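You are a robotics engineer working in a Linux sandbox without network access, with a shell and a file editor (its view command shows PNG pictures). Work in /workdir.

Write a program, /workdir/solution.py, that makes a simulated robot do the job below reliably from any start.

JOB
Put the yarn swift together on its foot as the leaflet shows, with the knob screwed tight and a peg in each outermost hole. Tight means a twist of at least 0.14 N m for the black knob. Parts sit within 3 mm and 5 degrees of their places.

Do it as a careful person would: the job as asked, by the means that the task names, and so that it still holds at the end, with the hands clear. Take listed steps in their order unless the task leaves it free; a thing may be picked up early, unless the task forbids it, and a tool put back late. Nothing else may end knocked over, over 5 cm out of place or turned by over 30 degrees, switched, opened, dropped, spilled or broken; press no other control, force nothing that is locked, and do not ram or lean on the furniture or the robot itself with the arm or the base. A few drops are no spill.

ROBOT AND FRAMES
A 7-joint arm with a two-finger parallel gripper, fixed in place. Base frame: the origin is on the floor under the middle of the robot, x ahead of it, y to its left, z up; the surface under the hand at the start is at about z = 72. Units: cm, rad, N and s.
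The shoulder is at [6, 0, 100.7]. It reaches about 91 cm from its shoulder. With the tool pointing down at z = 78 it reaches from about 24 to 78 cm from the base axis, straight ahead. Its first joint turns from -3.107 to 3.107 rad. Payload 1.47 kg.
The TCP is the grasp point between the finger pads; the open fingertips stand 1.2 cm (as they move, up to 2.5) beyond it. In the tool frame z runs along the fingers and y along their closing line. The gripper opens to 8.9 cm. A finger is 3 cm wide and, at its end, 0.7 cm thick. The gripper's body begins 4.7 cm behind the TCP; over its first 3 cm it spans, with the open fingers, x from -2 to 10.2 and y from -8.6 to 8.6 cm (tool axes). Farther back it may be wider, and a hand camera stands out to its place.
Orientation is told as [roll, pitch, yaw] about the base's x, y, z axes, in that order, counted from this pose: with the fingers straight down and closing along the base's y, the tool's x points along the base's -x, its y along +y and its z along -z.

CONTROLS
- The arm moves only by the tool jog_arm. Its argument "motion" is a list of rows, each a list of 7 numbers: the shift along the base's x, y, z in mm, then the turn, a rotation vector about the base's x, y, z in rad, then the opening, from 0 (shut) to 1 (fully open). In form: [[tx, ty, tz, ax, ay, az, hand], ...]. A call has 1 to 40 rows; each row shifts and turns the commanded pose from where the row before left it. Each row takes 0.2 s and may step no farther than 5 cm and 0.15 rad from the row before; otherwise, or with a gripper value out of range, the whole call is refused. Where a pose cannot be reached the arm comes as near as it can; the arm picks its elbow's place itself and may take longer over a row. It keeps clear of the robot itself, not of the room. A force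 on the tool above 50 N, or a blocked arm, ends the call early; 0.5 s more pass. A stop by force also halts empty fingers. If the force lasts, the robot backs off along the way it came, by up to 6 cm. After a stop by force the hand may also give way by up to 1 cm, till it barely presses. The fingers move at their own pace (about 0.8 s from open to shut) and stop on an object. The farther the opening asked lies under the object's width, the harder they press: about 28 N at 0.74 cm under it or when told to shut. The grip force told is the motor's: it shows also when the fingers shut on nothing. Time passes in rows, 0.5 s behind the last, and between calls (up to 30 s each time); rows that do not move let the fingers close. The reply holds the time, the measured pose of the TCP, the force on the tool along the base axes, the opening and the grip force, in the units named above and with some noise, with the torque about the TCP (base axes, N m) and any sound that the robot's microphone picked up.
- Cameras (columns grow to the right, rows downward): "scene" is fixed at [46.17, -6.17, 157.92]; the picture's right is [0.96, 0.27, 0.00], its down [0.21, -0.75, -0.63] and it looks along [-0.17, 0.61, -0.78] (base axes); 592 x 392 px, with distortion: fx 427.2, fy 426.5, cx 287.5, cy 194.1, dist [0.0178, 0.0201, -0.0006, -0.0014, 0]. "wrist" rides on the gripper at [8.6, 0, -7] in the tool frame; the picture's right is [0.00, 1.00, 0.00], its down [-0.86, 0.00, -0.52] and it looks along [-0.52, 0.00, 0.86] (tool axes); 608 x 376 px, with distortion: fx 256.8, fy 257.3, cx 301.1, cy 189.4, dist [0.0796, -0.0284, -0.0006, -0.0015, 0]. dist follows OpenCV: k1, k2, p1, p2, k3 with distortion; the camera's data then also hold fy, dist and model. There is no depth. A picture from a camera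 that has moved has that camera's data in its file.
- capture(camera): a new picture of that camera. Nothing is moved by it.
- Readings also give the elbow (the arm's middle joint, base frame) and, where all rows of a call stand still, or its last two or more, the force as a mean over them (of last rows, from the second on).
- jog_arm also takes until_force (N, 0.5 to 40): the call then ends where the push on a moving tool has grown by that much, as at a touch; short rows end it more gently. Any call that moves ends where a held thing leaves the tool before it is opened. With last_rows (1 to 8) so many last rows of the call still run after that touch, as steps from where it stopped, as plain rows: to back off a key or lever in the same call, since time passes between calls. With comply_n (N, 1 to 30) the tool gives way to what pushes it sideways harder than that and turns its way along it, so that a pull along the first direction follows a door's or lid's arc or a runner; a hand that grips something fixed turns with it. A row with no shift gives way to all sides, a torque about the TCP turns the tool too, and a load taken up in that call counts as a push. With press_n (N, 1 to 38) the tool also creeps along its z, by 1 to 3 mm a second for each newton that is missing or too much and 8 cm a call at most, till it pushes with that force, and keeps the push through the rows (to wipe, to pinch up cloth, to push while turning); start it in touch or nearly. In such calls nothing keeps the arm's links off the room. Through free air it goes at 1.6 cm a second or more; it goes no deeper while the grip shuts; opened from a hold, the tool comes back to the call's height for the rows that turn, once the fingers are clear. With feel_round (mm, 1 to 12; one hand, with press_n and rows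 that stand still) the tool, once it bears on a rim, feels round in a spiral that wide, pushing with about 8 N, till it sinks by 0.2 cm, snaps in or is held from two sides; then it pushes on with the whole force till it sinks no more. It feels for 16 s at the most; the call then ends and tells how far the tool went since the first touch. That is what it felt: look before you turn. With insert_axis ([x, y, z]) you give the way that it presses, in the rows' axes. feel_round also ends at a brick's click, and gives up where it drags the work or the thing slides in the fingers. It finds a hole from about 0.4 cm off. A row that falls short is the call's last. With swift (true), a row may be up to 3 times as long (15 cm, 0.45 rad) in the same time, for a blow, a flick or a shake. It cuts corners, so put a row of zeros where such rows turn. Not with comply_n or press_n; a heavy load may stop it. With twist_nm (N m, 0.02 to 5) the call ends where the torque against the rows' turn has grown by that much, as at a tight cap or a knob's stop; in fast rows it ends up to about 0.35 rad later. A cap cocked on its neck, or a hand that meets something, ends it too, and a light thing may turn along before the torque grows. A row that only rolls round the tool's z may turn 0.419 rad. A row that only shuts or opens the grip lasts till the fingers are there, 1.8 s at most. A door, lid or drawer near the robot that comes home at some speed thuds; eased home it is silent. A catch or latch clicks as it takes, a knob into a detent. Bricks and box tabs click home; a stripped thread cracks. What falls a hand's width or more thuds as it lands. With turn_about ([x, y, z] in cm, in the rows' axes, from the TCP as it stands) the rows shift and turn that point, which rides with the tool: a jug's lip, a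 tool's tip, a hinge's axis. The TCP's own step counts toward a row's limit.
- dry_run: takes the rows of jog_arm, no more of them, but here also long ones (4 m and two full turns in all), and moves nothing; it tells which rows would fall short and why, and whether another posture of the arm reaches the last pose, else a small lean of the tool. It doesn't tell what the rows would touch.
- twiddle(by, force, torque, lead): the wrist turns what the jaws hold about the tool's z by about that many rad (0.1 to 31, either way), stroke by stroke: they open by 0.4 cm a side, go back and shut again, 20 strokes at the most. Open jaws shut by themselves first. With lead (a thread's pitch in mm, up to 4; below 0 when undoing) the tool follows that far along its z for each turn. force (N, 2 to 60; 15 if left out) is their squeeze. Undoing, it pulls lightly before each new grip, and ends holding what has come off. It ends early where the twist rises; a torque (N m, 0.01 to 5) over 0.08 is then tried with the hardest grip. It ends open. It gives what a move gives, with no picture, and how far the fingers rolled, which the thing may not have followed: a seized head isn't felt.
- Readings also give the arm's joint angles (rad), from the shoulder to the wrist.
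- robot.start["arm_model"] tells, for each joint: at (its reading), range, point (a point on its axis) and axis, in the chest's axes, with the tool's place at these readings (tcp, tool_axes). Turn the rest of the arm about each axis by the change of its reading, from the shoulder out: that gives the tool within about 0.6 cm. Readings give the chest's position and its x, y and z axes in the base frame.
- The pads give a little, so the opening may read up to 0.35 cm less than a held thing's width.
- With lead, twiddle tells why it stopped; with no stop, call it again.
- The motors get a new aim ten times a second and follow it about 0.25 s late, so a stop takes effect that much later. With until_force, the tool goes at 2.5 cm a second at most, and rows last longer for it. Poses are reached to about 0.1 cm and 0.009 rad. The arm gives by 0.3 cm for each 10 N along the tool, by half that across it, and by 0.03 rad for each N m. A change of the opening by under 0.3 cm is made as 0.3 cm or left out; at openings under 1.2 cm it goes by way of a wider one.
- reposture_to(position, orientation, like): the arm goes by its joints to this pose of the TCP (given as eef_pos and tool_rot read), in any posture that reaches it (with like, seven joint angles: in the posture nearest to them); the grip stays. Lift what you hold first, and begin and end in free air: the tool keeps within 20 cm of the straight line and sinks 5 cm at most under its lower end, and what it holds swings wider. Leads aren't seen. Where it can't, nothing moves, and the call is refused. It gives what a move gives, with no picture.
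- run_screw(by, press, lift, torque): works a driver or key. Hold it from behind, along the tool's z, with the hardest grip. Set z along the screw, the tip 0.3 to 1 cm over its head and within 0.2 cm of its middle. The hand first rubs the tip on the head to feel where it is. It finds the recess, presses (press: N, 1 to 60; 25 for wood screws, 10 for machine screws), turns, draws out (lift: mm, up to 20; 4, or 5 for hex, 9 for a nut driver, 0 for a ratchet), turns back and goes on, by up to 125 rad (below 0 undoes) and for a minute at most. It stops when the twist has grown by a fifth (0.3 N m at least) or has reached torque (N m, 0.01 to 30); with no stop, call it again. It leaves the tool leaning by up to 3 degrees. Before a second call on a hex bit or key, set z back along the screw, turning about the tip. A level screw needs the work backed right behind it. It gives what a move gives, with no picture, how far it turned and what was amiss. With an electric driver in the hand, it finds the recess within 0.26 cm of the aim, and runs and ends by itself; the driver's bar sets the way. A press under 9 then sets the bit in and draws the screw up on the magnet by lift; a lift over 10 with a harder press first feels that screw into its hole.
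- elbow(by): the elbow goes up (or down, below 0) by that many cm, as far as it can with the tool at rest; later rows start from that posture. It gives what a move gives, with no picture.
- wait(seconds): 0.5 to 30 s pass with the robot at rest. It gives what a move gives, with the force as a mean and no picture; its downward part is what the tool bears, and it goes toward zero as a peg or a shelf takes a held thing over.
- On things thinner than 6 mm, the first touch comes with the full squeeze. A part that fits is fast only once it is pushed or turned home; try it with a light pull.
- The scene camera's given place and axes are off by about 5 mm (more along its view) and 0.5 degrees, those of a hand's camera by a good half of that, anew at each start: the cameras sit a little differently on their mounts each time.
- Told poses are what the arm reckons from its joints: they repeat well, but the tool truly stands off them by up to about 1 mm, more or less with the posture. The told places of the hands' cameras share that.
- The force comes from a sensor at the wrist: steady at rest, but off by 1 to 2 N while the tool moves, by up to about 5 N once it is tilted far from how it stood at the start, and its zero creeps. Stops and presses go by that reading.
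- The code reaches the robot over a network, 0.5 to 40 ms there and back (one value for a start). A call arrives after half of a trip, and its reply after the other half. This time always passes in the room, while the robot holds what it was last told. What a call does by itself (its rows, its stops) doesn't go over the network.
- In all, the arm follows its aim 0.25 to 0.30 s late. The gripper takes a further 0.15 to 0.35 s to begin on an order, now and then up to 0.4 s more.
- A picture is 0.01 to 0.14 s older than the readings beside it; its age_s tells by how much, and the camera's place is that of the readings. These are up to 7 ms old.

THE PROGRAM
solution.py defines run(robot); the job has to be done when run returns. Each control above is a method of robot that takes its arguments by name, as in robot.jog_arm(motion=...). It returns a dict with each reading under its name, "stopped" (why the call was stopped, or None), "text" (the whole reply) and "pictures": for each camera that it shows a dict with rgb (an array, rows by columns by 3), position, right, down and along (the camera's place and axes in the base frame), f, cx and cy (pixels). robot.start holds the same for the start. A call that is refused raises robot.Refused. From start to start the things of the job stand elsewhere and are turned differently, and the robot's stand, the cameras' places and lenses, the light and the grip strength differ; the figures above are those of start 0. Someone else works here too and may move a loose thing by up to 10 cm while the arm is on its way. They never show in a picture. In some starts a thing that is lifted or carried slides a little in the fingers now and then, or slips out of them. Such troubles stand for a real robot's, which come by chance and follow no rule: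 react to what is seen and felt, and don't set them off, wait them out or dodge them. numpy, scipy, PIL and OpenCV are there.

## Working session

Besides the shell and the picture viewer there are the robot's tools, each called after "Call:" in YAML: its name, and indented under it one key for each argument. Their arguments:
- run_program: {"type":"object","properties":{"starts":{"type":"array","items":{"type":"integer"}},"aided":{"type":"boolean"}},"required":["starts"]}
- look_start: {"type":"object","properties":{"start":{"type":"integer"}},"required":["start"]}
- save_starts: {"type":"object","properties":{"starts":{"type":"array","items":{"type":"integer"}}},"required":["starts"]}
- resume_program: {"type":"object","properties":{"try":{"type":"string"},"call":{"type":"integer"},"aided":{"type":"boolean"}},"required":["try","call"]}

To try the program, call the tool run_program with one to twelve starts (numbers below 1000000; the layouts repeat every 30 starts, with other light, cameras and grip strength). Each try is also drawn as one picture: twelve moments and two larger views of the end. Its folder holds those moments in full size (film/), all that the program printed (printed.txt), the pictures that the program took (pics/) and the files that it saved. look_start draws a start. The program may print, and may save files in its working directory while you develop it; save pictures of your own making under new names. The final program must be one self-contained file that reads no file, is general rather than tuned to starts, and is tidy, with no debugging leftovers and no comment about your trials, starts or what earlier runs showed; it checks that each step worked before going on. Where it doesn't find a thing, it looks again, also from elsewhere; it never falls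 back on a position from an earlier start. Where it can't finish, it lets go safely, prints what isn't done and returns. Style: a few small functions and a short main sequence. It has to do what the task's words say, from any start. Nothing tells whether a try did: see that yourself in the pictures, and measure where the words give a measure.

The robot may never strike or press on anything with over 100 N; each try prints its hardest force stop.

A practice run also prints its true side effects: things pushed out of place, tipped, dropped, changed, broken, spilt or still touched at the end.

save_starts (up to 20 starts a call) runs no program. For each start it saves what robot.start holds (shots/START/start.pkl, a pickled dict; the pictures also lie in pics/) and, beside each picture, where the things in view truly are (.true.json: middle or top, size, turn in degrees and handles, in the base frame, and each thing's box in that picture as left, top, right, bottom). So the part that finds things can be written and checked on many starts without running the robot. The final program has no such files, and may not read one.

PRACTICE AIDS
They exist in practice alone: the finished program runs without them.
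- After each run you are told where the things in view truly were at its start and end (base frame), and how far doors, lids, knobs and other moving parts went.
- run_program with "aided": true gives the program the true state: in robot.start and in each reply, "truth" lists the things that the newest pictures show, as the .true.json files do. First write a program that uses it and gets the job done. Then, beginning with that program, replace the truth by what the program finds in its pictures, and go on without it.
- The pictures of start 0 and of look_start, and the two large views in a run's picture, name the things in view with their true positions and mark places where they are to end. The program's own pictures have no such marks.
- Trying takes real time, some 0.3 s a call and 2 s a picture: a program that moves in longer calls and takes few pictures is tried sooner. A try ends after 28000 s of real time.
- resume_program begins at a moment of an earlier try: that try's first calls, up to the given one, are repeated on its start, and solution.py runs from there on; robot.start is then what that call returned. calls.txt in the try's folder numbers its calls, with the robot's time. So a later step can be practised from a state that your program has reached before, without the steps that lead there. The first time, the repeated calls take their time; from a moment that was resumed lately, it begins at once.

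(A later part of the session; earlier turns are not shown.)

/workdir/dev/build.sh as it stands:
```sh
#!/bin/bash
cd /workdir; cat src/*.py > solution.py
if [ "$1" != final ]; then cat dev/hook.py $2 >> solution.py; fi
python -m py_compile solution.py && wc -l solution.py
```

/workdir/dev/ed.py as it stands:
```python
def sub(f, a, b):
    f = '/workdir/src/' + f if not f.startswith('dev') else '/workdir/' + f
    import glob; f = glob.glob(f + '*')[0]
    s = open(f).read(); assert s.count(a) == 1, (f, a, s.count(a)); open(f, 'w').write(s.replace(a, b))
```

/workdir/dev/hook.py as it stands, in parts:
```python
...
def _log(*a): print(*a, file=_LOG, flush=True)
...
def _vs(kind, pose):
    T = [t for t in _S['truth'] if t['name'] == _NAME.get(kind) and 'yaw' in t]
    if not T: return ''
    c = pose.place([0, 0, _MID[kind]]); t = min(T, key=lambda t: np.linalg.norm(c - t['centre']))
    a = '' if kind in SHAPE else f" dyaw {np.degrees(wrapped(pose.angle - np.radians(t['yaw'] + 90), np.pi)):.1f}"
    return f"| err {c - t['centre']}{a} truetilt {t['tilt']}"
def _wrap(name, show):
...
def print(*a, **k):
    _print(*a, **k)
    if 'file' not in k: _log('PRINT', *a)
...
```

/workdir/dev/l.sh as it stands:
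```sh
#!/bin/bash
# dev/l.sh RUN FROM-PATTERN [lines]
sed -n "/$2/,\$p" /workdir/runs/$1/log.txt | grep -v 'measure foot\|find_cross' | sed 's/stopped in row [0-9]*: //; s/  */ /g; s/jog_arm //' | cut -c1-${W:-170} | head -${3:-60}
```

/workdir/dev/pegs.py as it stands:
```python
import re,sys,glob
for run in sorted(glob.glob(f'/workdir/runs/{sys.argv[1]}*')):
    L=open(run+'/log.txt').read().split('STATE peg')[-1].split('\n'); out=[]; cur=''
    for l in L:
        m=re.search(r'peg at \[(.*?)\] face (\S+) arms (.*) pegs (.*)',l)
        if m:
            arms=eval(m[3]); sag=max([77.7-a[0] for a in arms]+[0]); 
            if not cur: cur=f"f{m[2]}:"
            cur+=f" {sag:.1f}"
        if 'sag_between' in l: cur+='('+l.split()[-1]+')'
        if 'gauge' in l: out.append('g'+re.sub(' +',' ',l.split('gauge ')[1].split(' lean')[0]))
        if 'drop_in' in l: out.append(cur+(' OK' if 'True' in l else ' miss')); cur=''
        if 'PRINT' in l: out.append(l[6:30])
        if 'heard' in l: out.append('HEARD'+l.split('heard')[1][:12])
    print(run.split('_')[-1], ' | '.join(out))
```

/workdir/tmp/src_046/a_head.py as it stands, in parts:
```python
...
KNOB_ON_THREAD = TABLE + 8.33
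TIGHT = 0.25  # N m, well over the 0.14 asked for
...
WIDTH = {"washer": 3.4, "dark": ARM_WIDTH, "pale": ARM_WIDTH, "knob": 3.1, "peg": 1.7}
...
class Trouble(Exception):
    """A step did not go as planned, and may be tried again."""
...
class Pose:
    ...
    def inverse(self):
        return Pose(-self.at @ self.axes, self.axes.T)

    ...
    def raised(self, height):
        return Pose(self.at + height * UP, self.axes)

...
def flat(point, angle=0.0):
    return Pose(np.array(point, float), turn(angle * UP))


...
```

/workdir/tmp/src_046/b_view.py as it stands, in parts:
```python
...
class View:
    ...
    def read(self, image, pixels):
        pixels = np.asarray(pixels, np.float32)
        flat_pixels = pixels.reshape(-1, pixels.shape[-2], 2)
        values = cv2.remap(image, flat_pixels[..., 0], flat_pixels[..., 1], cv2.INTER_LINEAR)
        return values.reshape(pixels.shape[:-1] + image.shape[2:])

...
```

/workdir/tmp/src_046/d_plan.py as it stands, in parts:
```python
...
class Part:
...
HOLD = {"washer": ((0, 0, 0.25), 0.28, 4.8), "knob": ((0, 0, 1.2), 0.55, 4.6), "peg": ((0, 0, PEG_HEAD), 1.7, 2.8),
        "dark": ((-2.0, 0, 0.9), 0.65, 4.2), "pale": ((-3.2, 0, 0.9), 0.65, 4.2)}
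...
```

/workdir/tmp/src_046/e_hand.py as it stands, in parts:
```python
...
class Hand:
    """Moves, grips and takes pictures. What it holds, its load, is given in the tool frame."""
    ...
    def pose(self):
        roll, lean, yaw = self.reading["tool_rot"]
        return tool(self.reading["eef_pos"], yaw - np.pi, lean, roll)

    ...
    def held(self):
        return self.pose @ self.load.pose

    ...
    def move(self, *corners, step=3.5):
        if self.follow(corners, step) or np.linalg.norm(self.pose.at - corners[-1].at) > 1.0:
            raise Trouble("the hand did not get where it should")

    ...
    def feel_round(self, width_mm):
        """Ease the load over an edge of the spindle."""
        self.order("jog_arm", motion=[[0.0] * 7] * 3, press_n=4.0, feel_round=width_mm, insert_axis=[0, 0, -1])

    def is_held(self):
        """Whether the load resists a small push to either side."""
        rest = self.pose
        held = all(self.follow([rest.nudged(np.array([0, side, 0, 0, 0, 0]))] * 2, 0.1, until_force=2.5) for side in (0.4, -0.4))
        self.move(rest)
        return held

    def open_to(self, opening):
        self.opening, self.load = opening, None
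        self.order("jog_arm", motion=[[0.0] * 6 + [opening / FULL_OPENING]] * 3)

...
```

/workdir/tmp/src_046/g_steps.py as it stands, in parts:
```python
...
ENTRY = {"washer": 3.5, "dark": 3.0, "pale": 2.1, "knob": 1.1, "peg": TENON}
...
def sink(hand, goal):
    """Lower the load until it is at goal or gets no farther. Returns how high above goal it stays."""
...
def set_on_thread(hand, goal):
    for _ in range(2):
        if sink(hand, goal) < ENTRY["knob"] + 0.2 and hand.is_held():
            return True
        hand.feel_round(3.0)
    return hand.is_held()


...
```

View /workdir/tmp/a.png

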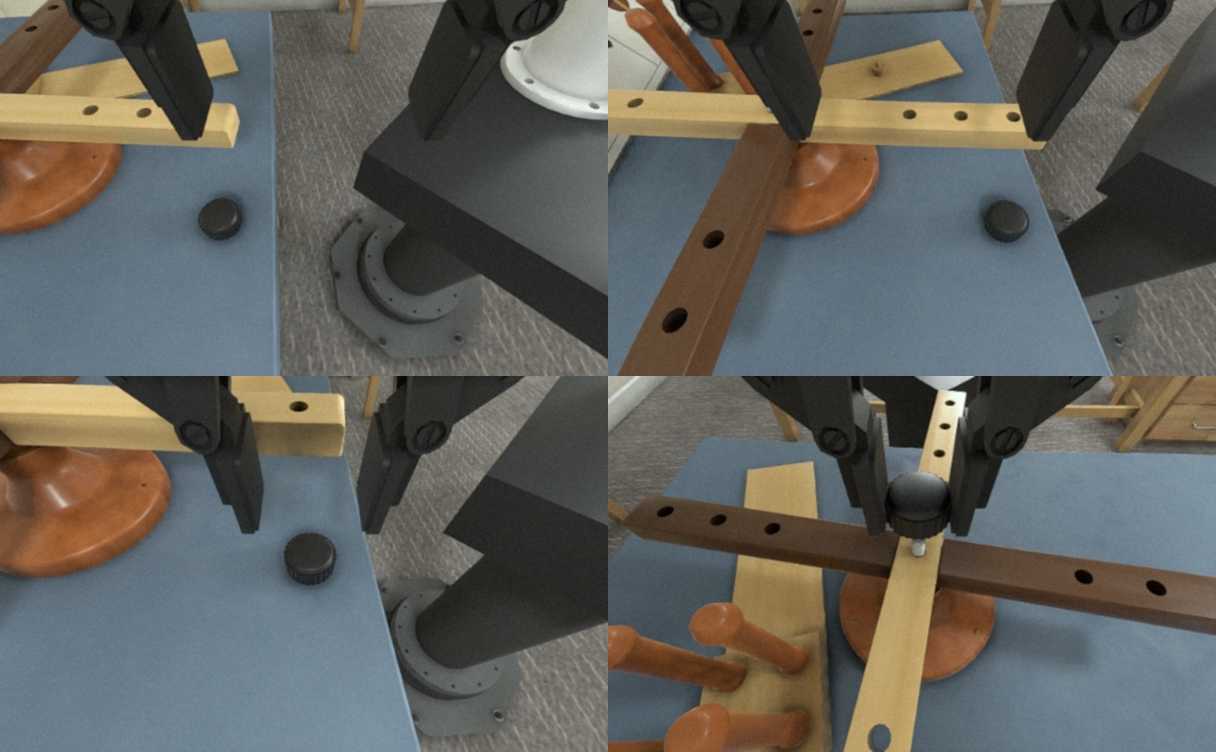

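```bash
cd /workdir && cat runs/049_start94/log.txt | cut -c1-400
```

```text
clock: 255.3
eef_pos: [37.89, 40.79, 84.2]
tool_rot: [-0.002, -0.002, -2.304]
contact_force: [0.3, 0.0, -0.4]
mean force: [0.38, 0.06, -0.41]
wrist_torque: [0.03, 0.04, -0.01]
gripper_width: 3.04
finger_force: 27.6
joint angles: [0.621, 0.33, 0.302, 2.016, -0.129, 0.815, 0.159]
elbow: [16.7, 9.62, 126.79]
joints allow a turn about the tool's z of: [3.142, -3.84]
chest position: [-0.01, 0.01, 100.69]
chest axes: [[1.0, 0.0, 0.0], [0.0, 1.0, 0.0], [0.0, 0.0, 1.0]]
  [1] pic 0 [37.89, 40.79, 84.2] [-0.002, -0.002, -2.304]
[{'name': 'pale swift arm', 'centre': [37.8, 40.7, 78.6], 'size': [2.6, 37.0, 1.8], 'yaw': -52.0, 'tilt': 0, 'foot_top_z': [77.7, 79.5]}, {'name': 'black knob', 'centre': [37.9, 40.8, 82.3], 'size': [3.1, 3.1, 2.0], 'yaw': 94.0, 'tilt': 0, 'foot_top_z': [81.3, 83.3]}]
  [2] jog_arm t=257.1 [37.88, 40.79, 83.69] F [0.2, -0.1, -0.3] w 3.04 stopped in row 6: TOUCH   
  [3] pic 1 [37.88, 40.79, 83.69] [-0.002, -0.002, -2.304]
[{'name': 'pale swift arm', 'centre': [37.8, 40.7, 78.6], 'size': [2.6, 37.0, 1.8], 'yaw': -52.0, 'tilt': 0, 'foot_top_z': [77.7, 79.5]}, {'name': 'black knob', 'centre': [37.9, 40.8, 81.8], 'size': [3.1, 3.1, 2.0], 'yaw': 94.0, 'tilt': 0, 'foot_top_z': [80.8, 82.8]}]
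  [4] jog_arm t=258.3 [37.87, 40.78, 83.69] F [0.3, 0.0, -0.4] w 3.04 stopped in row 3: TOUCH   
  [5] pic 2 [37.87, 40.78, 83.69] [-0.002, -0.002, -2.304]
[{'name': 'pale swift arm', 'centre': [37.8, 40.7, 78.6], 'size': [2.6, 37.0, 1.8], 'yaw': -52.0, 'tilt': 0, 'foot_top_z': [77.7, 79.5]}, {'name': 'black knob', 'centre': [37.9, 40.7, 81.8], 'size': [3.1, 3.1, 2.0], 'yaw': 94.0, 'tilt': 0, 'foot_top_z': [80.8, 82.8]}]
  [6] jog_arm t=259.5 [37.87, 40.77, 83.68] F [0.5, -0.1, -0.4] w 3.04 stopped in row 3: TOUCH   
  [7] pic 3 [37.87, 40.77, 83.68] [-0.002, -0.002, -2.304]
[{'name': 'pale swift arm', 'centre': [37.8, 40.7, 78.6], 'size': [2.6, 37.0, 1.8], 'yaw': -52.0, 'tilt': 0, 'foot_top_z': [77.7, 79.5]}, {'name': 'black knob', 'centre': [37.9, 40.7, 81.8], 'size': [3.1, 3.1, 2.0], 'yaw': 94.0, 'tilt': 0, 'foot_top_z': [80.7, 82.8]}]
  [8] jog_arm t=261.0 [37.97, 40.68, 83.72] F [0.4, 0.0, -0.1] w 3.04 stopped in row 5: TOUCH   
  [9] jog_arm t=262.6 [37.79, 40.88, 83.74] F [0.2, 0.2, -0.3] w 3.04 stopped in row 6: TOUCH   
True
  [11] pic 4 [37.92, 40.69, 83.61] [-0.002, -0.004, -2.304]
[{'name': 'pale swift arm', 'centre': [37.8, 40.7, 78.6], 'size': [2.6, 37.0, 1.8], 'yaw': -52.0, 'tilt': 0, 'foot_top_z': [77.7, 79.5]}, {'name': 'black knob', 'centre': [37.9, 40.7, 81.7], 'size': [3.1, 3.1, 2.0], 'yaw': 94.0, 'tilt': 0, 'foot_top_z': [80.7, 82.7]}]
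real 12 cpu 1 calls 11 pics 5
```

```bash
cd /workdir && for r in runs/03[3579]_* runs/040_* runs/046_*; do echo "== $r $(sed -n '/insert knob/,/let_go knob/p' $r/log.txt | grep -v 'measure foot\|pic \|measure cross' | sed 's/stopped in row [0-9]*: //; s/  */ /g; s/jog_arm t=[0-9.]* //; s/ang .*| err/err/; s/truetilt//; s/F \[[^]]*\]//; s/ w 3.0[0-9]*//; s/ shift.*//; s/\[[0-9]*\] //; s/measure knob \[[^]]*\]//' | awk '!s[$0]++' | tr '\n' ' ' | cut -c1-330)"; done 2>/dev/null | sed 's/runs\///; s/insert knob//' | tail -48
```

```text
== 033_start10 
== 033_start11 
== 033_start12 
== 033_start13 
== 033_start2 
== 033_start3 
== 033_start6 
== 033_start8 
== 035_start10 
== 035_start11 
== 035_start14 
== 035_start2 
== 035_start34 
== 035_start35 
== 035_start37 
== 035_start39 
== 037_start10 
== 037_start12 
== 037_start2 
== 037_start35 
== 037_start39 
== 037_start6 
== 039_start30 
== 039_start31 
== 039_start33 
== 039_start34 
== 039_start36 
== 039_start38 
== 039_start41 
== 039_start43 
== 040_start38 
== 040_start41 
== 040_start60 
== 040_start62 
== 040_start65 
== 040_start67 
== 040_start69 
== 040_start70 
== 040_start72 
== 040_start74 
== 046_start30 
== 046_start36 
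== 046_start38 
== 046_start41 
== 046_start60 
== 046_start62 
== 046_start70 
== 046_start72 
```

```bash
cd /workdir && dev/l.sh 046_start38 'STATE knob' 24; cat > dev/knobs.py <<'EOF'
import re,sys,glob
for a in sys.argv[1:]:
  for run in sorted(glob.glob(f'/workdir/runs/{a}*')):
    try: L=open(run+'/log.txt').read().split('STATE knob')[1].split('STATE peg')[0].split('\n')
    except Exception: continue
    out=[]; on=False
    for l in L:
        if l.startswith('insert'): on=True
        if not on: continue
        if 'measure knob' in l and 'views 1' in l: e='k'+l.split('| err ')[-1].split(' true')[0]
        if 'measure cross' in l and 'views 1' in l: out.append(e+' c'+l.split('| err ')[-1].split(' dyaw')[0].split(' true')[0])
        m=re.search(r'jog_arm t=\S+ \[(.*?)\]',l)
        if m: out.append(m[1].split(', ')[2]+('T' if 'TOUCH' in l else 'F' if 'felt' in l or 'feel' in l else ''))
        m=re.search(r'let_go knob \[(.*?)\]',l)
        if m: out.append('GO '+m[1].split()[2]); on=False
    print(run.split('/')[-1].replace('start',''),re.sub(' +',' ',' '.join(out)))
EOF
python dev/knobs.py 033 035 037 039 040 046
```

```text
STATE knob 103
pick knob
 [105] pic 30 [43.83, 24.82, 85.48] [-0.004, 0.001, -2.791]
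 [107] pic 31 [48.62, 11.7, 85.51] [-0.004, 0.001, -2.791]
 measure knob [46.28 18.34 72.4 ] ang 0.0 tilt 0.0 moved [0.05 0.05 0. ] share 0.93 views 2 | err [-0.02 -0.06 0. ] truetilt 0
 [109] pic 32 [46.27, 18.38, 80.03] [0.004, -0.002, -2.792]
 measure knob [46.28 18.33 72.4 ] ang 0.0 tilt 0.0 moved [ 0. -0.01 0. ] share 0.90 views 1 | err [-0.02 -0.07 0. ] truetilt 0
 [110] t=254.0 [46.3, 18.34, 75.56] F [0.1, 0.1, -0.1] w 4.56 
insert
 [114] pic 33 [41.31, 44.2, 85.34] [-0.004, 0.007, -2.222]
 measure knob [41.33 44.2 82.16] ang -127.3 tilt 0.5 moved [ 0.03 -0. -0.02] share 0.62 views 1 | err [ 0.03 -0.1 -0.04] truetilt 1
 measure knob [41.33 44.2 82.16] ang -127.3 tilt 0.5 moved [ 0.03 -0. -0.02] share 0.62 views 1 | err [ 0.03 -0.1 -0.04] truetilt 1
 measure cross [41.39 44.08 77.7 ] ang 23.2 tilt 0.0 moved [-0.04 -0.08 0. ] share 0.61 views 1 | err [-0.01 -0.12 0. ] truetilt 0
 sight_seat [41.39 44.08 79.6 ] shift [0. 0. 0.]
 [118] t=268.2 [41.39, 44.1, 83.51] F [0.2, -0.1, 0.1] w 3.12 TOUCH 
 [119] t=269.3 [41.39, 44.1, 83.51] F [0.4, 0.1, 0.4] w 3.12 TOUCH 
 [120] t=270.5 [41.39, 44.1, 83.51] F [-0.5, 0.4, -0.3] w 3.12 TOUCH 
 [121] t=271.8 [41.39, 44.11, 83.51] F [0.4, -0.5, 0.2] w 3.12 TOUCH 
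 let_go knob [41.4 44.08 80.33] F [0.3, -0.3, -0.1]
tighten
 [126] twiddle t=330.9 [41.45, 44.12, 83.38] F [0.0, 0.1, 0.1] w 4.72 14.992 
 [127] twiddle t=394.8 [41.51, 44.07, 83.22] F [0.2, 0.1, 0.1] w 4.68 14.992 
 [128] twiddle t=433.8 [41.44, 44.19, 83.1] F [-0.1, 0.0, 0.2] w 4.68 the twist at the wrist rose to the torque asked for 6.964 
survey knob
033_0 k[-0.02 0.12 0.05] c[-0.01 0. 0. ] 83.43T 83.43T 83.43T 83.43T GO 80.36
033_1 k[-0.05 0.01 -0.1 ] c[0.01 0.02 0. ] 83.44T 83.44T 83.44T 83.44T GO 80.31
033_10 k[-0.01 0.02 -0.06] c[-0.01 -0.02 0. ] 83.6T 83.6T 83.6T 83.6T GO 80.34
033_11 k[-0.01 0.03 -0.04] c[-0.02 -0.01 0. ] 83.54T 83.54T 83.54T 83.54T GO 80.33
033_12 k[-0.07 -0.09 -0.01] c[-0.04 -0.09 0. ] 83.28T 83.28T 83.28T 83.28T GO 80.36
033_13 k[-0.06 -0.06 -0.01] c[ 0. -0.07 0. ] 83.47T 83.47T 83.47T 83.47T GO 80.36
033_2 k[ 0.02 0.04 -0.1 ] c[0.03 0.02 0. ] 83.53T 83.53T 83.53T 83.53T GO 80.29
033_3 k[-0.03 0.07 -0.03] c[-0.01 0.05 0. ] 83.59T 83.59T 83.59T 83.59T GO 80.34
033_6 k[ 0.02 0.03 -0.01] c[0.01 0.03 0. ] 83.47T 83.47T 83.47T 83.47T GO 80.39
033_8 k[-0. -0.06 -0.05] c[-0.03 -0.04 0. ] 83.52T 83.52T 83.52T 83.52T GO 80.32
035_10 k[ 0.01 0.04 -0.06] c[0. 0.03 0. ] 83.53T 83.53T 83.53T 83.53T GO 80.32
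035_11 k[-0.02 0.01 -0.08] c[ 0.01 -0.03 0. ] 83.54T 83.54T 83.54T 83.54T GO 80.32
035_14 k[ 0.03 -0.03 -0.02] c[0.01 0.05 0. ] 83.88T 83.88T 83.92T 83.91T GO 80.77
035_2 k[ 0.04 -0.02 -0.03] c[-0.04 0.04 0. ] 83.77T 83.89T 83.96 83.56 83.54T 83.54T 83.54T GO 80.38
035_34 k[ 0.04 0.05 -0.09] c[0.06 0.02 0. ] 83.54T 83.54T 83.54T 83.54T GO 80.33
035_35 k[ 0.04 -0.08 -0.04] c[0.04 0.05 0. ] 83.83T 83.51T 83.51T 83.51T 83.51T GO 80.34
035_37 k[ 0.05 -0. -0.02] c[ 0.02 -0.05 0. ] 83.46T 83.46T 83.46T 83.46T GO 80.35
035_39 k[ 0.01 0.02 -0.06] c[0.01 0.01 0. ] 83.46T 83.46T 83.46T 83.47T GO 80.31
037_10 k[ 0.07 0.05 -0.04] c[-0.02 0.04 0. ] 83.89T 83.52T 83.52T 83.52T 83.52T GO 80.28
037_12 k[-0.03 -0.12 0.02] c[-0.04 -0.14 0. ] 83.26T 83.26T 83.25T 83.26T GO 80.35
037_2 k[ 0.02 0.02 -0.09] c[-0.01 -0.02 0. ] 83.5T 83.5T 83.49T 83.49T GO 80.32
037_35 k[ 0.04 -0.01 0.03] c[0.02 0.01 0. ] 83.92T 83.93T 83.96T 83.92T GO 80.74
037_39 k[ 0.07 -0.03 -0.07] c[0.08 0.01 0. ] 83.58T 83.58T 83.58T 83.58T GO 80.28
037_6 k[ 0.01 -0.02 0. ] c[0.02 0.09 0. ] 83.45T 83.45T 83.45T 83.45T GO 80.39
039_30 k[-0.11 -0.07 -0.04] c[-0.16 -0.07 0. ] 83.49T 83.49T 83.49T 83.49T GO 80.32
039_31 k[-0.07 -0.07 -0.07] c[-0.03 0.06 0. ] 83.72T 83.39T 83.39T 83.39T 83.39T GO 80.31
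039_33 k[-0.08 0.08 -0.05] c[-0.07 0.06 0. ] 83.52T 83.52T 83.52T 83.52T GO 80.33
039_34 k[0.07 0.04 0. ] c[-0.01 0.04 0. ] 83.47T 83.47T 83.47T 83.47T GO 80.33
039_36 k[0.07 0.05 0.02] c[0.09 0.07 0. ] 83.53T 83.53T 83.53T 83.53T GO 80.38
039_38 k[ 0.05 -0.07 -0.01] c[-0. -0.03 0. ] 83.85T 83.5T 83.5T 83.5T 83.5T GO 80.3
039_41 k[-0.03 0.04 -0.06] c[ 0.03 -0.04 0. ] 83.83T 83.49T 83.49T 83.48T 83.48T GO 80.32
039_43 k[ 0.03 0.15 -0.06] c[-0.01 0.12 0. ] 83.56T 83.56T 83.56T 83.56T GO 80.33
040_38 k[ 0.04 -0.12 0. ] c[-0.01 -0.09 0. ] 83.43T 83.43T 83.43T 83.43T GO 80.31
040_41 k[-0.02 -0.05 -0.03] c[-0.08 -0.03 0. ] 83.52T 83.52T 83.52T 83.52T GO 80.31
040_60 k[-0.1 -0.06 -0.05] c[-0.11 -0.08 0. ] 83.91T 83.52T 83.52T 83.52T 83.52T GO 80.3
040_62 k[-0.01 -0. -0.09] c[-0.07 0.03 0. ] 83.53T 83.53T 83.53T 83.53T GO 80.3
040_65 k[ 0.05 -0.06 0.01] c[0.01 0.03 0. ] 83.49T 83.49T 83.49T 83.49T GO 80.35
040_67 k[-0.05 -0.1 -0.04] c[-0.06 -0.04 0. ] 83.5T 83.5T 83.5T 83.5T GO 80.32
040_69 k[0.14 0.13 0.02] c[0.11 0.06 0. ] 83.95T 83.6T 83.6T 83.6T 83.59T GO 80.36
040_70 k[-0.04 -0.01 -0.07] c[-0.08 -0.03 0. ] 83.85T 83.49T 83.49T 83.49T 83.49T GO 80.29
040_74 k[ 0.01 -0.03 0.05] c[-0.03 0. 0. ] 83.75T 83.43T 83.43T 83.43T 83.43T GO 80.34
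046_30 k[-0.11 -0.03 0. ] c[-0.06 -0.05 0. ] 83.71T 83.37T 83.37T 83.37T 83.37T GO 80.33
046_36 k[0.02 0.13 0.01] c[0.09 0.13 0. ] 83.53T 83.53T 83.53T 83.53T GO 80.41
046_38 k[ 0.03 -0.1 -0.04] c[-0.01 -0.12 0. ] 83.51T 83.51T 83.51T 83.51T GO 80.33
046_41 k[-0.04 -0.01 -0.02] c[-0.01 -0.08 0. ] 83.56T 83.56T 83.56T 83.56T GO 80.35
046_60 k[ 0. -0.09 -0.06] c[-0.06 -0.1 0. ] 83.75T 83.41T 83.41T 83.41T 83.41T GO 80.31
046_62 k[ 0.01 0.03 -0.08] c[ 0.03 -0.04 0. ] 83.45T 83.45T 83.45T 83.45T GO 80.3
046_70 k[-0.1 -0.02 -0.03] c[-0.01 -0.01 0. ] 83.51T 83.51T 83.51T 83.51T GO 80.37
046_72 k[ 0.09 0.02 -0.01] c[0.04 0.05 0. ] 83.29T 83.29T 83.29T 83.29T GO 80.36
```

```bash
cd /workdir && cd dev && python - <<'EOF'
from ed import sub
sub('g_','''def set_on_thread(hand, goal):
    for _ in range(2):
        if sink(hand, goal) < ENTRY["knob"] + 0.2 and hand.is_held():
            return True
        hand.feel_round(3.0)
    return hand.is_held()
''','''def set_on_thread(hand, goal):
    """Lower the knob over the spindle's tip. Caught on top of that, it stays 4 mm higher."""
    highest = KNOB_ON_THREAD + 0.2 - goal.at[2]
    if sink(hand, goal) > highest:
        hand.feel_round(3.0)
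    return sink(hand, goal) < highest and hand.is_held()
''')
EOF
cd ..; cat > tmp/x.py <<'EOF'

def _run(robot):
    hand = Hand(robot); hand.opening = 0.0
    def st():
        r = robot.capture(camera='wrist'); _log([t for t in r['truth'] if 'knob' in t['name']])
    hand.load = Part('knob', hand.pose.inverse() @ flat([37.89, 40.79, 81.3]))
    _log(set_on_thread(hand, flat([37.89, 40.79, 79.6])), hand.held.at); st()
    hand.open_to(4.6); st()
    hand.move(hand.pose.raised(5))
    r = robot.twiddle(by=15.0, force=15.0, torque=TIGHT, lead=1.25); _log(r['text'], r.keys())
EOF
dev/build.sh dev tmp/x.py
```

```text
1354 solution.py
```

Call:
resume_program:
  try: "047_start94"
  call: 106
  aided: true

```text
start 94: the program ran to its end; ended at 275 s after 12 calls; force stops 0; side effects: none; picture: runs/050_start94/film.png
truly, at the start (base frame, cm): brass washer middle [42.9, 26.5, 73.4], turned -28.0 degrees; dark swift arm middle [27.5, 59.5, 72.9], turned -47.0 degrees; pale swift arm middle [21.4, 64.9, 72.9], turned -46.0 degrees; swift peg middle [52.4, 40.6, 77.5], turned -28.0 degrees; swift peg middle [49.1, 42.4, 77.5], turned -28.0 degrees; swift peg middle [50.7, 37.2, 77.5], turned -28.0 degrees; swift peg middle [47.3, 39.0, 77.5], turned -28.0 degrees; black knob middle [21.5, 33.9, 73.0], turned 177.0 degrees
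truly, at the end (base frame, cm): dark swift arm middle [37.8, 40.6, 78.6], turned 38.0 degrees; pale swift arm middle [37.8, 40.7, 78.6], turned -52.0 degrees; swift peg middle [52.4, 40.6, 77.5], turned -28.0 degrees; swift peg middle [49.1, 42.4, 77.5], turned -28.0 degrees; swift peg middle [50.7, 37.2, 77.5], turned -28.0 degrees; swift peg middle [47.3, 39.0, 77.5], turned -28.0 degrees; black knob middle [37.8, 40.7, 81.3], turned 94.0 degrees; peg board middle [45.0, 30.5, 73.0], turned -28.0 degrees; leaflet middle [60.0, 56.5, 85.3], turned -42.0 degrees
```

```bash
cd /workdir && cat runs/050_start94/log.txt | cut -c1-400
```

```text
  [1] jog_arm t=257.1 [37.91, 40.82, 83.74] F [0.4, 0.2, 0.2] w 3.04 stopped in row 6: TOUCH   
  [2] jog_arm t=258.2 [37.91, 40.82, 83.74] F [0.3, 0.2, 0.1] w 3.04 stopped in row 3: TOUCH   
  [3] jog_arm t=264.8 [37.81, 40.66, 83.3] F [0.3, 0.5, 0.3] w 3.04 stopped in row 3: it sank and bears again, or is held from two sides   [-0.1, -0.16, -0.44]
  [4] jog_arm t=265.9 [37.81, 40.66, 83.3] F [0.4, 0.5, 0.2] w 3.04 stopped in row 3: TOUCH   
  [5] jog_arm t=267.1 [37.81, 40.66, 83.3] F [0.3, 0.7, -0.1] w 3.04 stopped in row 3: TOUCH   
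  [6] jog_arm t=268.4 [37.81, 40.66, 83.3] F [1.0, -0.1, -0.1] w 3.04 stopped in row 4: TOUCH   
True [37.82 40.67 80.4 ]
  [8] pic 0 [37.81, 40.66, 83.3] [-0.002, 0.003, -2.304]
[{'name': 'black knob', 'centre': [37.8, 40.7, 81.3], 'size': [3.1, 3.1, 2.0], 'yaw': 94.0, 'tilt': 0, 'foot_top_z': [80.3, 82.4]}]
  [10] pic 1 [37.81, 40.66, 83.3] [-0.002, 0.003, -2.304]
[{'name': 'black knob', 'centre': [37.8, 40.7, 81.3], 'size': [3.1, 3.1, 2.0], 'yaw': 94.0, 'tilt': 0, 'foot_top_z': [80.3, 82.3]}]
  [12] twiddle t=275.3 [37.79, 40.69, 88.27] F [0.5, 0.3, -0.4] w 0.0 the jaws are shut, and hold nothing  0.0 
clock: 275.3
eef_pos: [37.79, 40.69, 88.27]
tool_rot: [-0.002, 0.003, -2.304]
contact_force: [0.5, 0.3, -0.4]
mean force: [0.44, 0.28, -0.41]
wrist_torque: [-0.03, 0.07, -0.01]
gripper_width: 0.0
finger_force: 15.5
joint angles: [0.609, 0.255, 0.318, 1.99, -0.099, 0.908, 0.14]
elbow: [15.09, 8.31, 127.8]
chest position: [-0.01, 0.01, 100.69]
chest axes: [[1.0, 0.0, 0.0], [0.0, 1.0, 0.0], [0.0, 0.0, 1.0]]
fingers rolled: 0.0
strokes: 0
stopped: the jaws are shut, and hold nothing dict_keys(['stopped', 'text', 'clock', 'eef_pos', 'tool_rot', 'contact_force', 'mean force', 'wrist_torque', 'gripper_width', 'finger_force', 'joint angles', 'elbow', 'chest position', 'chest axes', 'fingers rolled', 'strokes', 'truth', 'pictures'])
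real 21 cpu 1 calls 12 pics 2
```

```bash
cd /workdir && cd dev && python - <<'EOF'
from ed import sub
sub('g_','''        hand.opening = hand.width
        if "torque asked"''','''        hand.opening = HOLD["knob"][2]
        if hand.width < WIDTH["knob"] - 0.7:
            raise Trouble("the knob is not on the spindle")
        if "torque asked"''')
EOF
cd ..; dev/build.sh dev
```

```text
1346 solution.py
```

Call:
run_program:
  starts: [94,90,92,96,97,98,99,100,101,102,103,104]
  aided: true

```text
start 94: the program ran to its end; ended at 826 s after 303 calls; force stops 0; side effects: none; picture: runs/051_start94/film.png
truly, at the start (base frame, cm): brass washer middle [42.9, 26.5, 73.4], turned -28.0 degrees; dark swift arm middle [27.5, 59.5, 72.9], turned -47.0 degrees; pale swift arm middle [21.4, 64.9, 72.9], turned -46.0 degrees; swift peg middle [52.4, 40.6, 77.5], turned -28.0 degrees; swift peg middle [49.1, 42.4, 77.5], turned -28.0 degrees; swift peg middle [50.7, 37.2, 77.5], turned -28.0 degrees; swift peg middle [47.3, 39.0, 77.5], turned -28.0 degrees; black knob middle [21.5, 33.9, 73.0], turned 177.0 degrees
truly, at the end (base frame, cm): dark swift arm middle [37.8, 40.7, 78.6], turned 38.0 degrees; pale swift arm middle [37.8, 40.7, 78.6], turned -53.0 degrees; swift peg middle [25.0, 30.8, 83.0], turned 110.0 degrees; swift peg middle [50.7, 50.5, 83.0], turned 61.0 degrees; swift peg middle [47.7, 27.8, 83.0], turned -28.0 degrees; swift peg middle [28.0, 53.6, 83.0], turned -8.0 degrees; black knob middle [37.8, 40.7, 80.6], turned 97.0 degrees; peg board middle [45.0, 30.5, 73.0], turned -28.0 degrees; leaflet middle [60.0, 56.5, 85.3], turned -42.0 degrees; light switch rocker middle [74.6, 57.7, 119.3], turned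 to 7.0 degrees (shut -7.0, open 7.0)
truly, parts that move: light switch rocker turns from -7 (shut) to 7 (open) degrees: 7 at the start, 7 to 7 on the way, 7 at the end
a part slipped out of the fingers; looking again
the peg has slid in the fingers; looking again
The swift is put together.

start 90: the program ran to its end; ended at 695 s after 241 calls; force stops 0; side effects: none; picture: runs/051_start90/film.png
truly, at the start (base frame, cm): brass washer middle [39.5, 27.6, 73.4], turned -49.0 degrees; dark swift arm middle [20.6, 54.2, 72.9], turned -18.0 degrees; pale swift arm middle [19.4, 80.5, 72.9], turned -40.0 degrees; swift peg middle [53.5, 37.2, 77.5], turned -49.0 degrees; swift peg middle [51.0, 40.1, 77.5], turned -49.0 degrees; swift peg middle [50.6, 34.7, 77.5], turned -49.0 degrees; swift peg middle [48.1, 37.6, 77.5], turned -49.0 degrees; black knob middle [24.1, 33.7, 73.0], turned 82.0 degrees
truly, at the end (base frame, cm): dark swift arm middle [30.8, 47.7, 78.6], turned 13.0 degrees; pale swift arm middle [30.8, 47.7, 78.6], turned -77.0 degrees; swift peg middle [15.1, 44.0, 83.0], turned 84.0 degrees; swift peg middle [46.6, 51.4, 83.0], turned 14.0 degrees; swift peg middle [27.1, 63.5, 83.0], turned -125.0 degrees; swift peg middle [34.6, 32.0, 83.0], turned -75.0 degrees; black knob middle [30.8, 47.7, 80.6], turned 55.0 degrees; peg board middle [42.9, 30.5, 73.0], turned -49.0 degrees; leaflet middle [53.8, 63.0, 85.3], turned -43.0 degrees; light switch rocker middle [67.6, 64.7, 119.3], turned to 7.0 degrees (shut -7.0, open 7.0)
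truly, parts that move: light switch rocker turns from -7 (shut) to 7 (open) degrees: 7 at the start, 7 to 7 on the way, 7 at the end
The swift is put together.

start 92: the program ran to its end; ended at 693 s after 248 calls; force stops 0; side effects: none; picture: runs/051_start92/film.png
truly, at the start (base frame, cm): brass washer middle [48.3, 31.1, 73.4], turned -51.0 degrees; dark swift arm middle [22.7, 63.1, 72.9], turned -48.0 degrees; pale swift arm middle [19.6, 71.3, 72.9], turned -47.0 degrees; swift peg middle [62.5, 40.3, 77.5], turned -51.0 degrees; swift peg middle [60.1, 43.2, 77.5], turned -51.0 degrees; swift peg middle [59.6, 37.9, 77.5], turned -51.0 degrees; swift peg middle [57.2, 40.8, 77.5], turned -51.0 degrees; black knob middle [38.1, 60.8, 73.0], turned 179.0 degrees; peg board middle [51.7, 33.9, 73.0], turned -51.0 degrees
truly, at the end (base frame, cm): dark swift arm middle [37.8, 47.7, 78.6], turned 23.0 degrees; pale swift arm middle [37.8, 47.7, 78.6], turned -67.0 degrees; swift peg middle [22.8, 41.4, 83.0], turned 103.0 degrees; swift peg middle [52.7, 54.0, 83.0], turned 2.0 degrees; swift peg middle [31.5, 62.7, 83.0], turned -19.0 degrees; swift peg middle [44.2, 32.8, 83.0], turned -68.0 degrees; black knob middle [37.8, 47.7, 80.6], turned -158.0 degrees; peg board middle [51.7, 33.9, 73.0], turned -51.0 degrees; leaflet middle [60.0, 63.3, 85.3], turned -42.0 degrees
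The swift is put together.

start 96: the program ran to its end; ended at 744 s after 279 calls; force stops 0; side effects: none; picture: runs/051_start96/film.png
truly, at the start (base frame, cm): brass washer middle [47.7, 22.3, 73.4], turned -36.0 degrees; dark swift arm middle [25.3, 56.4, 72.9], turned -45.0 degrees; pale swift arm middle [23.8, 64.3, 72.9], turned -42.0 degrees; swift peg middle [59.2, 34.9, 77.5], turned -36.0 degrees; swift peg middle [56.1, 37.1, 77.5], turned -36.0 degrees; swift peg middle [56.9, 31.8, 77.5], turned -36.0 degrees; swift peg middle [53.9, 34.0, 77.5], turned -36.0 degrees; black knob middle [39.5, 31.2, 73.0], turned -159.0 degrees; peg board middle [50.3, 26.0, 73.0], turned -36.0 degrees
truly, at the end (base frame, cm): dark swift arm middle [37.9, 40.7, 78.6], turned 45.0 degrees; pale swift arm middle [37.8, 40.7, 78.6], turned -45.0 degrees; swift peg middle [26.4, 52.1, 83.0], turned 31.0 degrees; swift peg middle [49.4, 29.3, 83.0], turned -32.0 degrees; swift peg middle [26.5, 29.2, 83.0], turned 59.0 degrees; swift peg middle [49.2, 52.2, 83.0], turned 91.0 degrees; black knob middle [37.8, 40.7, 80.6], turned 176.0 degrees; peg board middle [50.3, 26.0, 73.0], turned -36.0 degrees; leaflet middle [60.3, 56.5, 85.3], turned -42.0 degrees
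The swift is put together.

start 97: the program ran to its end; ended at 700 s after 251 calls; force stops 0; side effects: none; picture: runs/051_start97/film.png
truly, at the start (base frame, cm): brass washer middle [39.5, 20.6, 73.4], turned -54.0 degrees; dark swift arm middle [23.5, 54.1, 72.9], turned -47.0 degrees; pale swift arm middle [16.8, 62.4, 72.9], turned -47.0 degrees; swift peg middle [54.3, 29.0, 77.5], turned -54.0 degrees; swift peg middle [52.1, 32.1, 77.5], turned -54.0 degrees; swift peg middle [51.2, 26.7, 77.5], turned -54.0 degrees; swift peg middle [49.0, 29.8, 77.5], turned -54.0 degrees; black knob middle [21.3, 35.2, 73.0], turned 165.0 degrees; peg board middle [43.1, 23.3, 73.0], turned -54.0 degrees; leaflet middle [57.3, 52.9, 85.3], turned -46.0 degrees
truly, at the end (base frame, cm): dark swift arm middle [34.3, 37.2, 78.6], turned 29.0 degrees; pale swift arm middle [34.3, 37.2, 78.6], turned -60.0 degrees; swift peg middle [48.5, 45.2, 83.0], turned 75.0 degrees; swift peg middle [20.3, 29.2, 83.0], turned 37.0 degrees; swift peg middle [26.4, 51.4, 83.0], turned 16.0 degrees; swift peg middle [42.2, 23.1, 83.0], turned -53.0 degrees; black knob middle [34.3, 37.1, 80.6], turned 95.0 degrees; peg board middle [43.1, 23.3, 73.0], turned -54.0 degrees; leaflet middle [57.3, 52.9, 85.3], turned -46.0 degrees
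The swift is put together.

start 98: the program ran to its end; ended at 707 s after 255 calls; force stops 0; side effects: none; picture: runs/051_start98/film.png
truly, at the start (base frame, cm): brass washer middle [50.9, 26.5, 73.4], turned -47.0 degrees; dark swift arm middle [32.3, 43.2, 72.9], turned -156.0 degrees; pale swift arm middle [22.2, 63.7, 72.9], turned -44.0 degrees; swift peg middle [64.5, 36.7, 77.5], turned -47.0 degrees; swift peg middle [61.9, 39.5, 77.5], turned -47.0 degrees; swift peg middle [61.7, 34.1, 77.5], turned -47.0 degrees; swift peg middle [59.1, 36.9, 77.5], turned -47.0 degrees; black knob middle [46.3, 18.4, 73.4], turned -5.0 degrees
truly, at the end (base frame, cm): dark swift arm middle [41.4, 44.2, 78.6], turned 21.0 degrees; pale swift arm middle [41.4, 44.2, 78.6], turned -68.0 degrees; swift peg middle [26.3, 38.1, 83.0], turned 96.0 degrees; swift peg middle [56.4, 50.3, 83.0], turned 6.0 degrees; swift peg middle [47.3, 29.1, 83.0], turned -56.0 degrees; swift peg middle [35.5, 59.3, 83.0], turned -24.0 degrees; black knob middle [41.4, 44.2, 80.6], turned 27.0 degrees; peg board middle [54.2, 29.6, 73.0], turned -47.0 degrees; leaflet middle [62.4, 59.7, 85.3], turned -48.0 degrees
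The swift is put together.

start 99: the program ran to its end; ended at 712 s after 248 calls; force stops 0; side effects: none; picture: runs/051_start99/film.png
truly, at the start (base frame, cm): brass washer middle [37.9, 22.7, 73.4], turned -52.0 degrees; dark swift arm middle [17.9, 56.6, 72.9], turned -46.0 degrees; pale swift arm middle [21.8, 71.6, 72.9], turned 125.0 degrees; swift peg middle [52.4, 31.6, 77.5], turned -52.0 degrees; swift peg middle [50.1, 34.6, 77.5], turned -52.0 degrees; swift peg middle [49.4, 29.3, 77.5], turned -52.0 degrees; swift peg middle [47.1, 32.3, 77.5], turned -52.0 degrees; black knob middle [35.2, 50.1, 73.0], turned 72.0 degrees; leaflet middle [53.2, 57.3, 85.3], turned -46.0 degrees
truly, at the end (base frame, cm): dark swift arm middle [30.8, 40.7, 78.6], turned 5.0 degrees; pale swift arm middle [30.8, 40.7, 78.6], turned 95.0 degrees; swift peg middle [29.5, 56.9, 83.0], turned -129.0 degrees; swift peg middle [32.1, 24.5, 83.0], turned -88.0 degrees; swift peg middle [46.9, 42.2, 83.0], turned 14.0 degrees; swift peg middle [14.7, 39.2, 83.0], turned 72.0 degrees; black knob middle [30.8, 40.7, 80.6], turned 117.0 degrees; peg board middle [41.5, 25.5, 73.0], turned -52.0 degrees; leaflet middle [53.2, 57.3, 85.3], turned -46.0 degrees; light switch rocker middle [67.6, 57.7, 119.3], turned to 7.0 degrees (shut -7.0, open 7.0)
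truly, parts that move: light switch rocker turns from -7 (shut) to 7 (open) degrees: 7 at the start, 7 to 7 on the way, 7 at the end
The swift is put together.

start 100: the program ran to its end; ended at 744 s after 267 calls; force stops 0; side effects: none; picture: runs/051_start100/film.png
truly, at the start (base frame, cm): brass washer middle [58.9, 16.4, 73.4], turned -42.0 degrees; dark swift arm middle [36.4, 55.1, 72.9], turned -43.0 degrees; pale swift arm middle [29.4, 60.1, 72.9], turned -53.0 degrees; swift peg middle [71.6, 27.6, 77.5], turned -42.0 degrees; swift peg middle [68.8, 30.2, 77.5], turned -42.0 degrees; swift peg middle [69.1, 24.8, 77.5], turned -42.0 degrees; swift peg middle [66.3, 27.4, 77.5], turned -42.0 degrees; black knob middle [54.9, 44.6, 73.0], turned 6.0 degrees
truly, at the end (base frame, cm): dark swift arm middle [48.5, 37.2, 78.6], turned 15.0 degrees; pale swift arm middle [48.5, 37.1, 78.6], turned -75.0 degrees; swift peg middle [32.8, 32.9, 83.0], turned 94.0 degrees; swift peg middle [64.1, 41.4, 83.0], turned 13.0 degrees; swift peg middle [52.8, 21.5, 83.0], turned -57.0 degrees; swift peg middle [44.2, 52.8, 83.0], turned -28.0 degrees; black knob middle [48.4, 37.1, 80.6], turned 91.0 degrees; peg board middle [61.9, 19.8, 73.0], turned -42.0 degrees; leaflet middle [70.9, 53.4, 85.3], turned -47.0 degrees
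The swift is put together.

start 101: the program ran to its end; ended at 716 s after 259 calls; force stops 0; side effects: none; picture: runs/051_start101/film.png
truly, at the start (base frame, cm): brass washer middle [39.2, 28.6, 73.4], turned -46.0 degrees; dark swift arm middle [21.6, 65.2, 72.9], turned -46.0 degrees; pale swift arm middle [18.8, 71.3, 72.9], turned -47.0 degrees; swift peg middle [52.8, 38.9, 77.5], turned -46.0 degrees; swift peg middle [50.1, 41.6, 77.5], turned -46.0 degrees; swift peg middle [50.0, 36.3, 77.5], turned -46.0 degrees; swift peg middle [47.4, 39.0, 77.5], turned -46.0 degrees; black knob middle [27.8, 58.4, 73.0], turned -156.0 degrees; peg board middle [42.5, 31.7, 73.0], turned -46.0 degrees; leaflet middle [57.1, 59.2, 85.3], turned -45.0 degrees
truly, at the end (base frame, cm): dark swift arm middle [34.3, 44.2, 78.6], turned 45.0 degrees; pale swift arm middle [34.3, 44.3, 78.6], turned -45.0 degrees; swift peg middle [22.7, 55.7, 83.0], turned 30.0 degrees; swift peg middle [45.7, 32.8, 83.0], turned -41.0 degrees; swift peg middle [45.6, 55.8, 83.0], turned -10.0 degrees; swift peg middle [22.9, 32.8, 83.0], turned 50.0 degrees; black knob middle [34.3, 44.2, 80.6], turned -161.0 degrees; peg board middle [42.5, 31.7, 73.0], turned -46.0 degrees; leaflet middle [57.1, 59.2, 85.3], turned -45.0 degrees
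The swift is put together.

start 102: the program ran to its end; ended at 677 s after 246 calls; force stops 0; side effects: none; picture: runs/051_start102/film.png
truly, at the start (base frame, cm): brass washer middle [44.4, 31.4, 73.4], turned -56.0 degrees; dark swift arm middle [27.9, 68.3, 72.9], turned -46.0 degrees; pale swift arm middle [29.6, 80.0, 72.9], turned 130.0 degrees; swift peg middle [59.5, 39.2, 77.5], turned -56.0 degrees; swift peg middle [57.4, 42.3, 77.5], turned -56.0 degrees; swift peg middle [56.4, 37.1, 77.5], turned -56.0 degrees; swift peg middle [54.2, 40.2, 77.5], turned -56.0 degrees; black knob middle [49.0, 34.4, 73.4], turned 39.0 degrees; peg board middle [48.1, 33.9, 73.0], turned -56.0 degrees; leaflet middle [59.5, 60.6, 85.3], turned -46.0 degrees
truly, at the end (base frame, cm): dark swift arm middle [37.8, 47.7, 78.6], turned 8.0 degrees; pale swift arm middle [37.8, 47.8, 78.6], turned 98.0 degrees; swift peg middle [53.9, 50.0, 83.0], turned 1.0 degrees; swift peg middle [21.7, 45.5, 83.0], turned -70.0 degrees; swift peg middle [35.6, 63.8, 83.0], turned -88.0 degrees; swift peg middle [40.0, 31.6, 83.0], turned -90.0 degrees; black knob middle [37.8, 47.7, 80.6], turned 72.0 degrees; peg board middle [48.2, 33.8, 73.0], turned -56.0 degrees; leaflet middle [59.5, 60.6, 85.3], turned -46.0 degrees
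The swift is put together.

start 103: the program ran to its end; ended at 848 s after 311 calls; force stops 0; side effects: none; picture: runs/051_start103/film.png
truly, at the start (base frame, cm): brass washer middle [42.1, 16.8, 73.4], turned -39.0 degrees; dark swift arm middle [24.7, 46.8, 72.9], turned -46.0 degrees; pale swift arm middle [23.4, 57.6, 72.9], turned 148.0 degrees; swift peg middle [54.3, 28.7, 77.5], turned -39.0 degrees; swift peg middle [51.3, 31.1, 77.5], turned -39.0 degrees; swift peg middle [51.9, 25.7, 77.5], turned -39.0 degrees; swift peg middle [48.9, 28.1, 77.5], turned -39.0 degrees; black knob middle [37.3, 45.7, 73.0], turned -128.0 degrees; peg board middle [45.0, 20.3, 73.0], turned -39.0 degrees
truly, at the end (base frame, cm): dark swift arm middle [37.8, 33.6, 78.6], turned 30.0 degrees; pale swift arm middle [37.9, 33.7, 78.6], turned 120.0 degrees; swift peg middle [23.8, 25.6, 83.0], turned 53.0 degrees; swift peg middle [51.9, 41.8, 83.0], turned 121.0 degrees; swift peg middle [29.7, 47.7, 83.0], turned 10.0 degrees; swift peg middle [45.9, 19.6, 83.0], turned -40.0 degrees; black knob middle [37.8, 33.6, 80.6], turned -19.0 degrees; peg board middle [45.0, 20.3, 73.0], turned -39.0 degrees; leaflet middle [61.9, 48.7, 85.3], turned -48.0 degrees; light switch rocker middle [74.6, 50.6, 119.3], turned to 7.0 degrees (shut -7.0, open 7.0)
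truly, parts that move: light switch rocker turns from -7 (shut) to 7 (open) degrees: 7 at the start, 7 to 7 on the way, 7 at the end
the knob has moved; looking again
the knob has moved; looking again
the knob has moved; looking again
the knob has moved; looking again
The swift is put together.

start 104: the program ran to its end; ended at 804 s after 314 calls; force stops 0; side effects: none; picture: runs/051_start104/film.png
truly, at the start (base frame, cm): brass washer middle [58.3, 22.7, 73.4], turned -49.0 degrees; dark swift arm middle [36.1, 54.1, 72.9], turned -48.0 degrees; pale swift arm middle [33.0, 63.0, 72.9], turned -38.0 degrees; swift peg middle [72.4, 32.2, 77.5], turned -49.0 degrees; swift peg middle [69.9, 35.1, 77.5], turned -49.0 degrees; swift peg middle [69.5, 29.8, 77.5], turned -49.0 degrees; swift peg middle [67.0, 32.7, 77.5], turned -49.0 degrees; black knob middle [48.4, 27.3, 73.0], turned -102.0 degrees
truly, at the end (base frame, cm): dark swift arm middle [48.5, 37.1, 78.6], turned -52.0 degrees; pale swift arm middle [48.5, 37.1, 78.6], turned 39.0 degrees; swift peg middle [58.7, 24.5, 83.0], turned -42.0 degrees; swift peg middle [38.4, 49.8, 83.0], turned 29.0 degrees; swift peg middle [35.7, 27.3, 83.0], turned 48.0 degrees; swift peg middle [61.4, 47.0, 83.0], turned 28.0 degrees; black knob middle [48.4, 37.1, 80.6], turned -133.0 degrees; peg board middle [61.7, 25.6, 73.0], turned -49.0 degrees; leaflet middle [71.9, 52.2, 85.3], turned -45.0 degrees; light switch rocker middle [85.2, 54.1, 119.3], turned to 7.0 degrees (shut -7.0, open 7.0)
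truly, parts that move: light switch rocker turns from -7 (shut) to 7 (open) degrees: 7 at the start, 7 to 7 on the way, 7 at the end
The swift is put together.
```

```bash
cd /workdir; python dev/pegs.py 051 | sed 's/ 0.0 0.0(/(/g; s/ 0.0(/(/g; s/The swift is put togethe/DONE/'; python dev/knobs.py 051
```

```text
start100 f-90:(-0.04)(-0.02) OK | f90:(-0.01)(-0.01) OK | f-90:(-0.00)(0.04) OK | f70:(0.01)(0.06) OK | DONE
start101 f80:(0.02)(0.07) OK | f-90:(-0.02)(0.02) OK | f-90:(0.01)(-0.05) OK | f90:(0.06)(0.04) OK | DONE
start102 f-50:(0.05)(-0.02) OK | f90:(0.02)(0.01) OK | f-90:(0.02)(-0.08) OK | f90:(-0.01)(0.01) OK | DONE
start103 f90:(0.06)(0.06) OK | f-90:(0.02)(0.03) OK | f-90:(0.03)(-0.02) OK | f89:(-0.01)(-0.02) OK | DONE
start104 f30: 0.0 0.1(0.11)(0.05) OK | f-90:(0.02)(0.05) OK | f-91:(0.08)(-0.06) OK | f89:(0.09)(0.09) OK | DONE
start90 f-90:(0.06)(-0.03) OK | f90:(0.03)(0.06) OK | f-90:(-0.01)(0.04) OK | f90:(0.04)(0.04) OK | DONE
start92 f-90:(-0.08)(-0.06) OK | f90:(-0.07)(-0.04) OK | f-90:(0.03)(0.00) OK | f70:(-0.00)(0.04) OK | DONE
start94 f-90:(0.05)(0.08) OK | f90:(-0.02)(-0.04) OK | f-90:(0.01)(-0.04) OK | the peg has slid in the  | f90:(-0.00)(0.04) OK | DONE
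start96 f90:(-0.03)(0.02) OK | f-90:(-0.02)(-0.03) OK | f-90:(0.04)(0.02) OK | f90:(0.04)(0.02) OK | DONE
start97 f90:(-0.02)(-0.09) OK | f-90:(0.01)(0.06) OK | f-90:(-0.01)(-0.03) OK | f90:(-0.02)(-0.04) OK | DONE
start98 f-90:(0.00)(0.02) OK | f90:(0.03)(0.01) OK | f-90:(0.00)(0.04) OK | f70:(-0.01)(0.06) OK | DONE
start99 f-90:(0.07)(0.00) OK | f90: 0.1(0.09)(0.03) OK | f-90:(0.02)(0.07) OK | f90:(-0.01)(0.02) OK | DONE
051_100 k[ 0.03 -0.02 -0.02] c[-0.02 -0.07 0. ] 83.45T 83.45T 83.45T 83.45T 83.45T GO 80.31
051_101 k[ 0.02 0.04 -0.05] c[-0.01 0.09 0. ] 83.51T 83.51T 83.51T 83.51T 83.51T GO 80.36
051_102 k[-0.05 0.1 -0. ] c[-0.03 0.09 0. ] 83.25T 83.25T 83.25T 83.25T 83.25T GO 80.4
051_103 k[ 0.07 0.02 -0.01] c[0.09 0.06 0. ] 83.36T 83.36T 83.37T 83.36T 83.36T GO 80.35
051_104 k[-0.06 0.12 -0.02] c[-0.05 0.11 0. ] 83.37T 83.37T 83.37T 83.37T 83.37T GO 80.37
051_90 k[ 0.01 -0.01 -0.06] c[-0.03 0.02 0. ] 83.52T 83.52T 83.52T 83.52T 83.52T GO 80.37
051_92 k[-0.01 -0.14 -0.08] c[-0.01 -0.16 0. ] 83.41T 83.41T 83.41T 83.41T 83.41T GO 80.33
051_94 k[-0.09 -0.03 -0.07] c[-0. -0.01 0. ] 83.44T 83.44T 83.44T 83.44T 83.44T GO 80.29
051_96 k[-0.05 0.01 0.01] c[-0.1 0. 0. ] 83.8T 83.81T 83.44 83.44T 83.44T 83.44T GO 80.4
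051_97 k[ 0.06 0.1 -0.13] c[0.09 0.19 0. ] 83.78T 83.45T 83.45T 83.45T 83.45T 83.45T GO 80.29
051_98 k[-0.07 -0.12 -0.06] c[-0.07 -0.1 0. ] 83.84T 83.5T 83.5T 83.5T 83.5T 83.5T GO 80.29
051_99 k[ 0.08 -0.03 -0.07] c[ 0.05 -0.04 0. ] 83.49T 83.49T 83.49T 83.49T 83.49T GO 80.34
```

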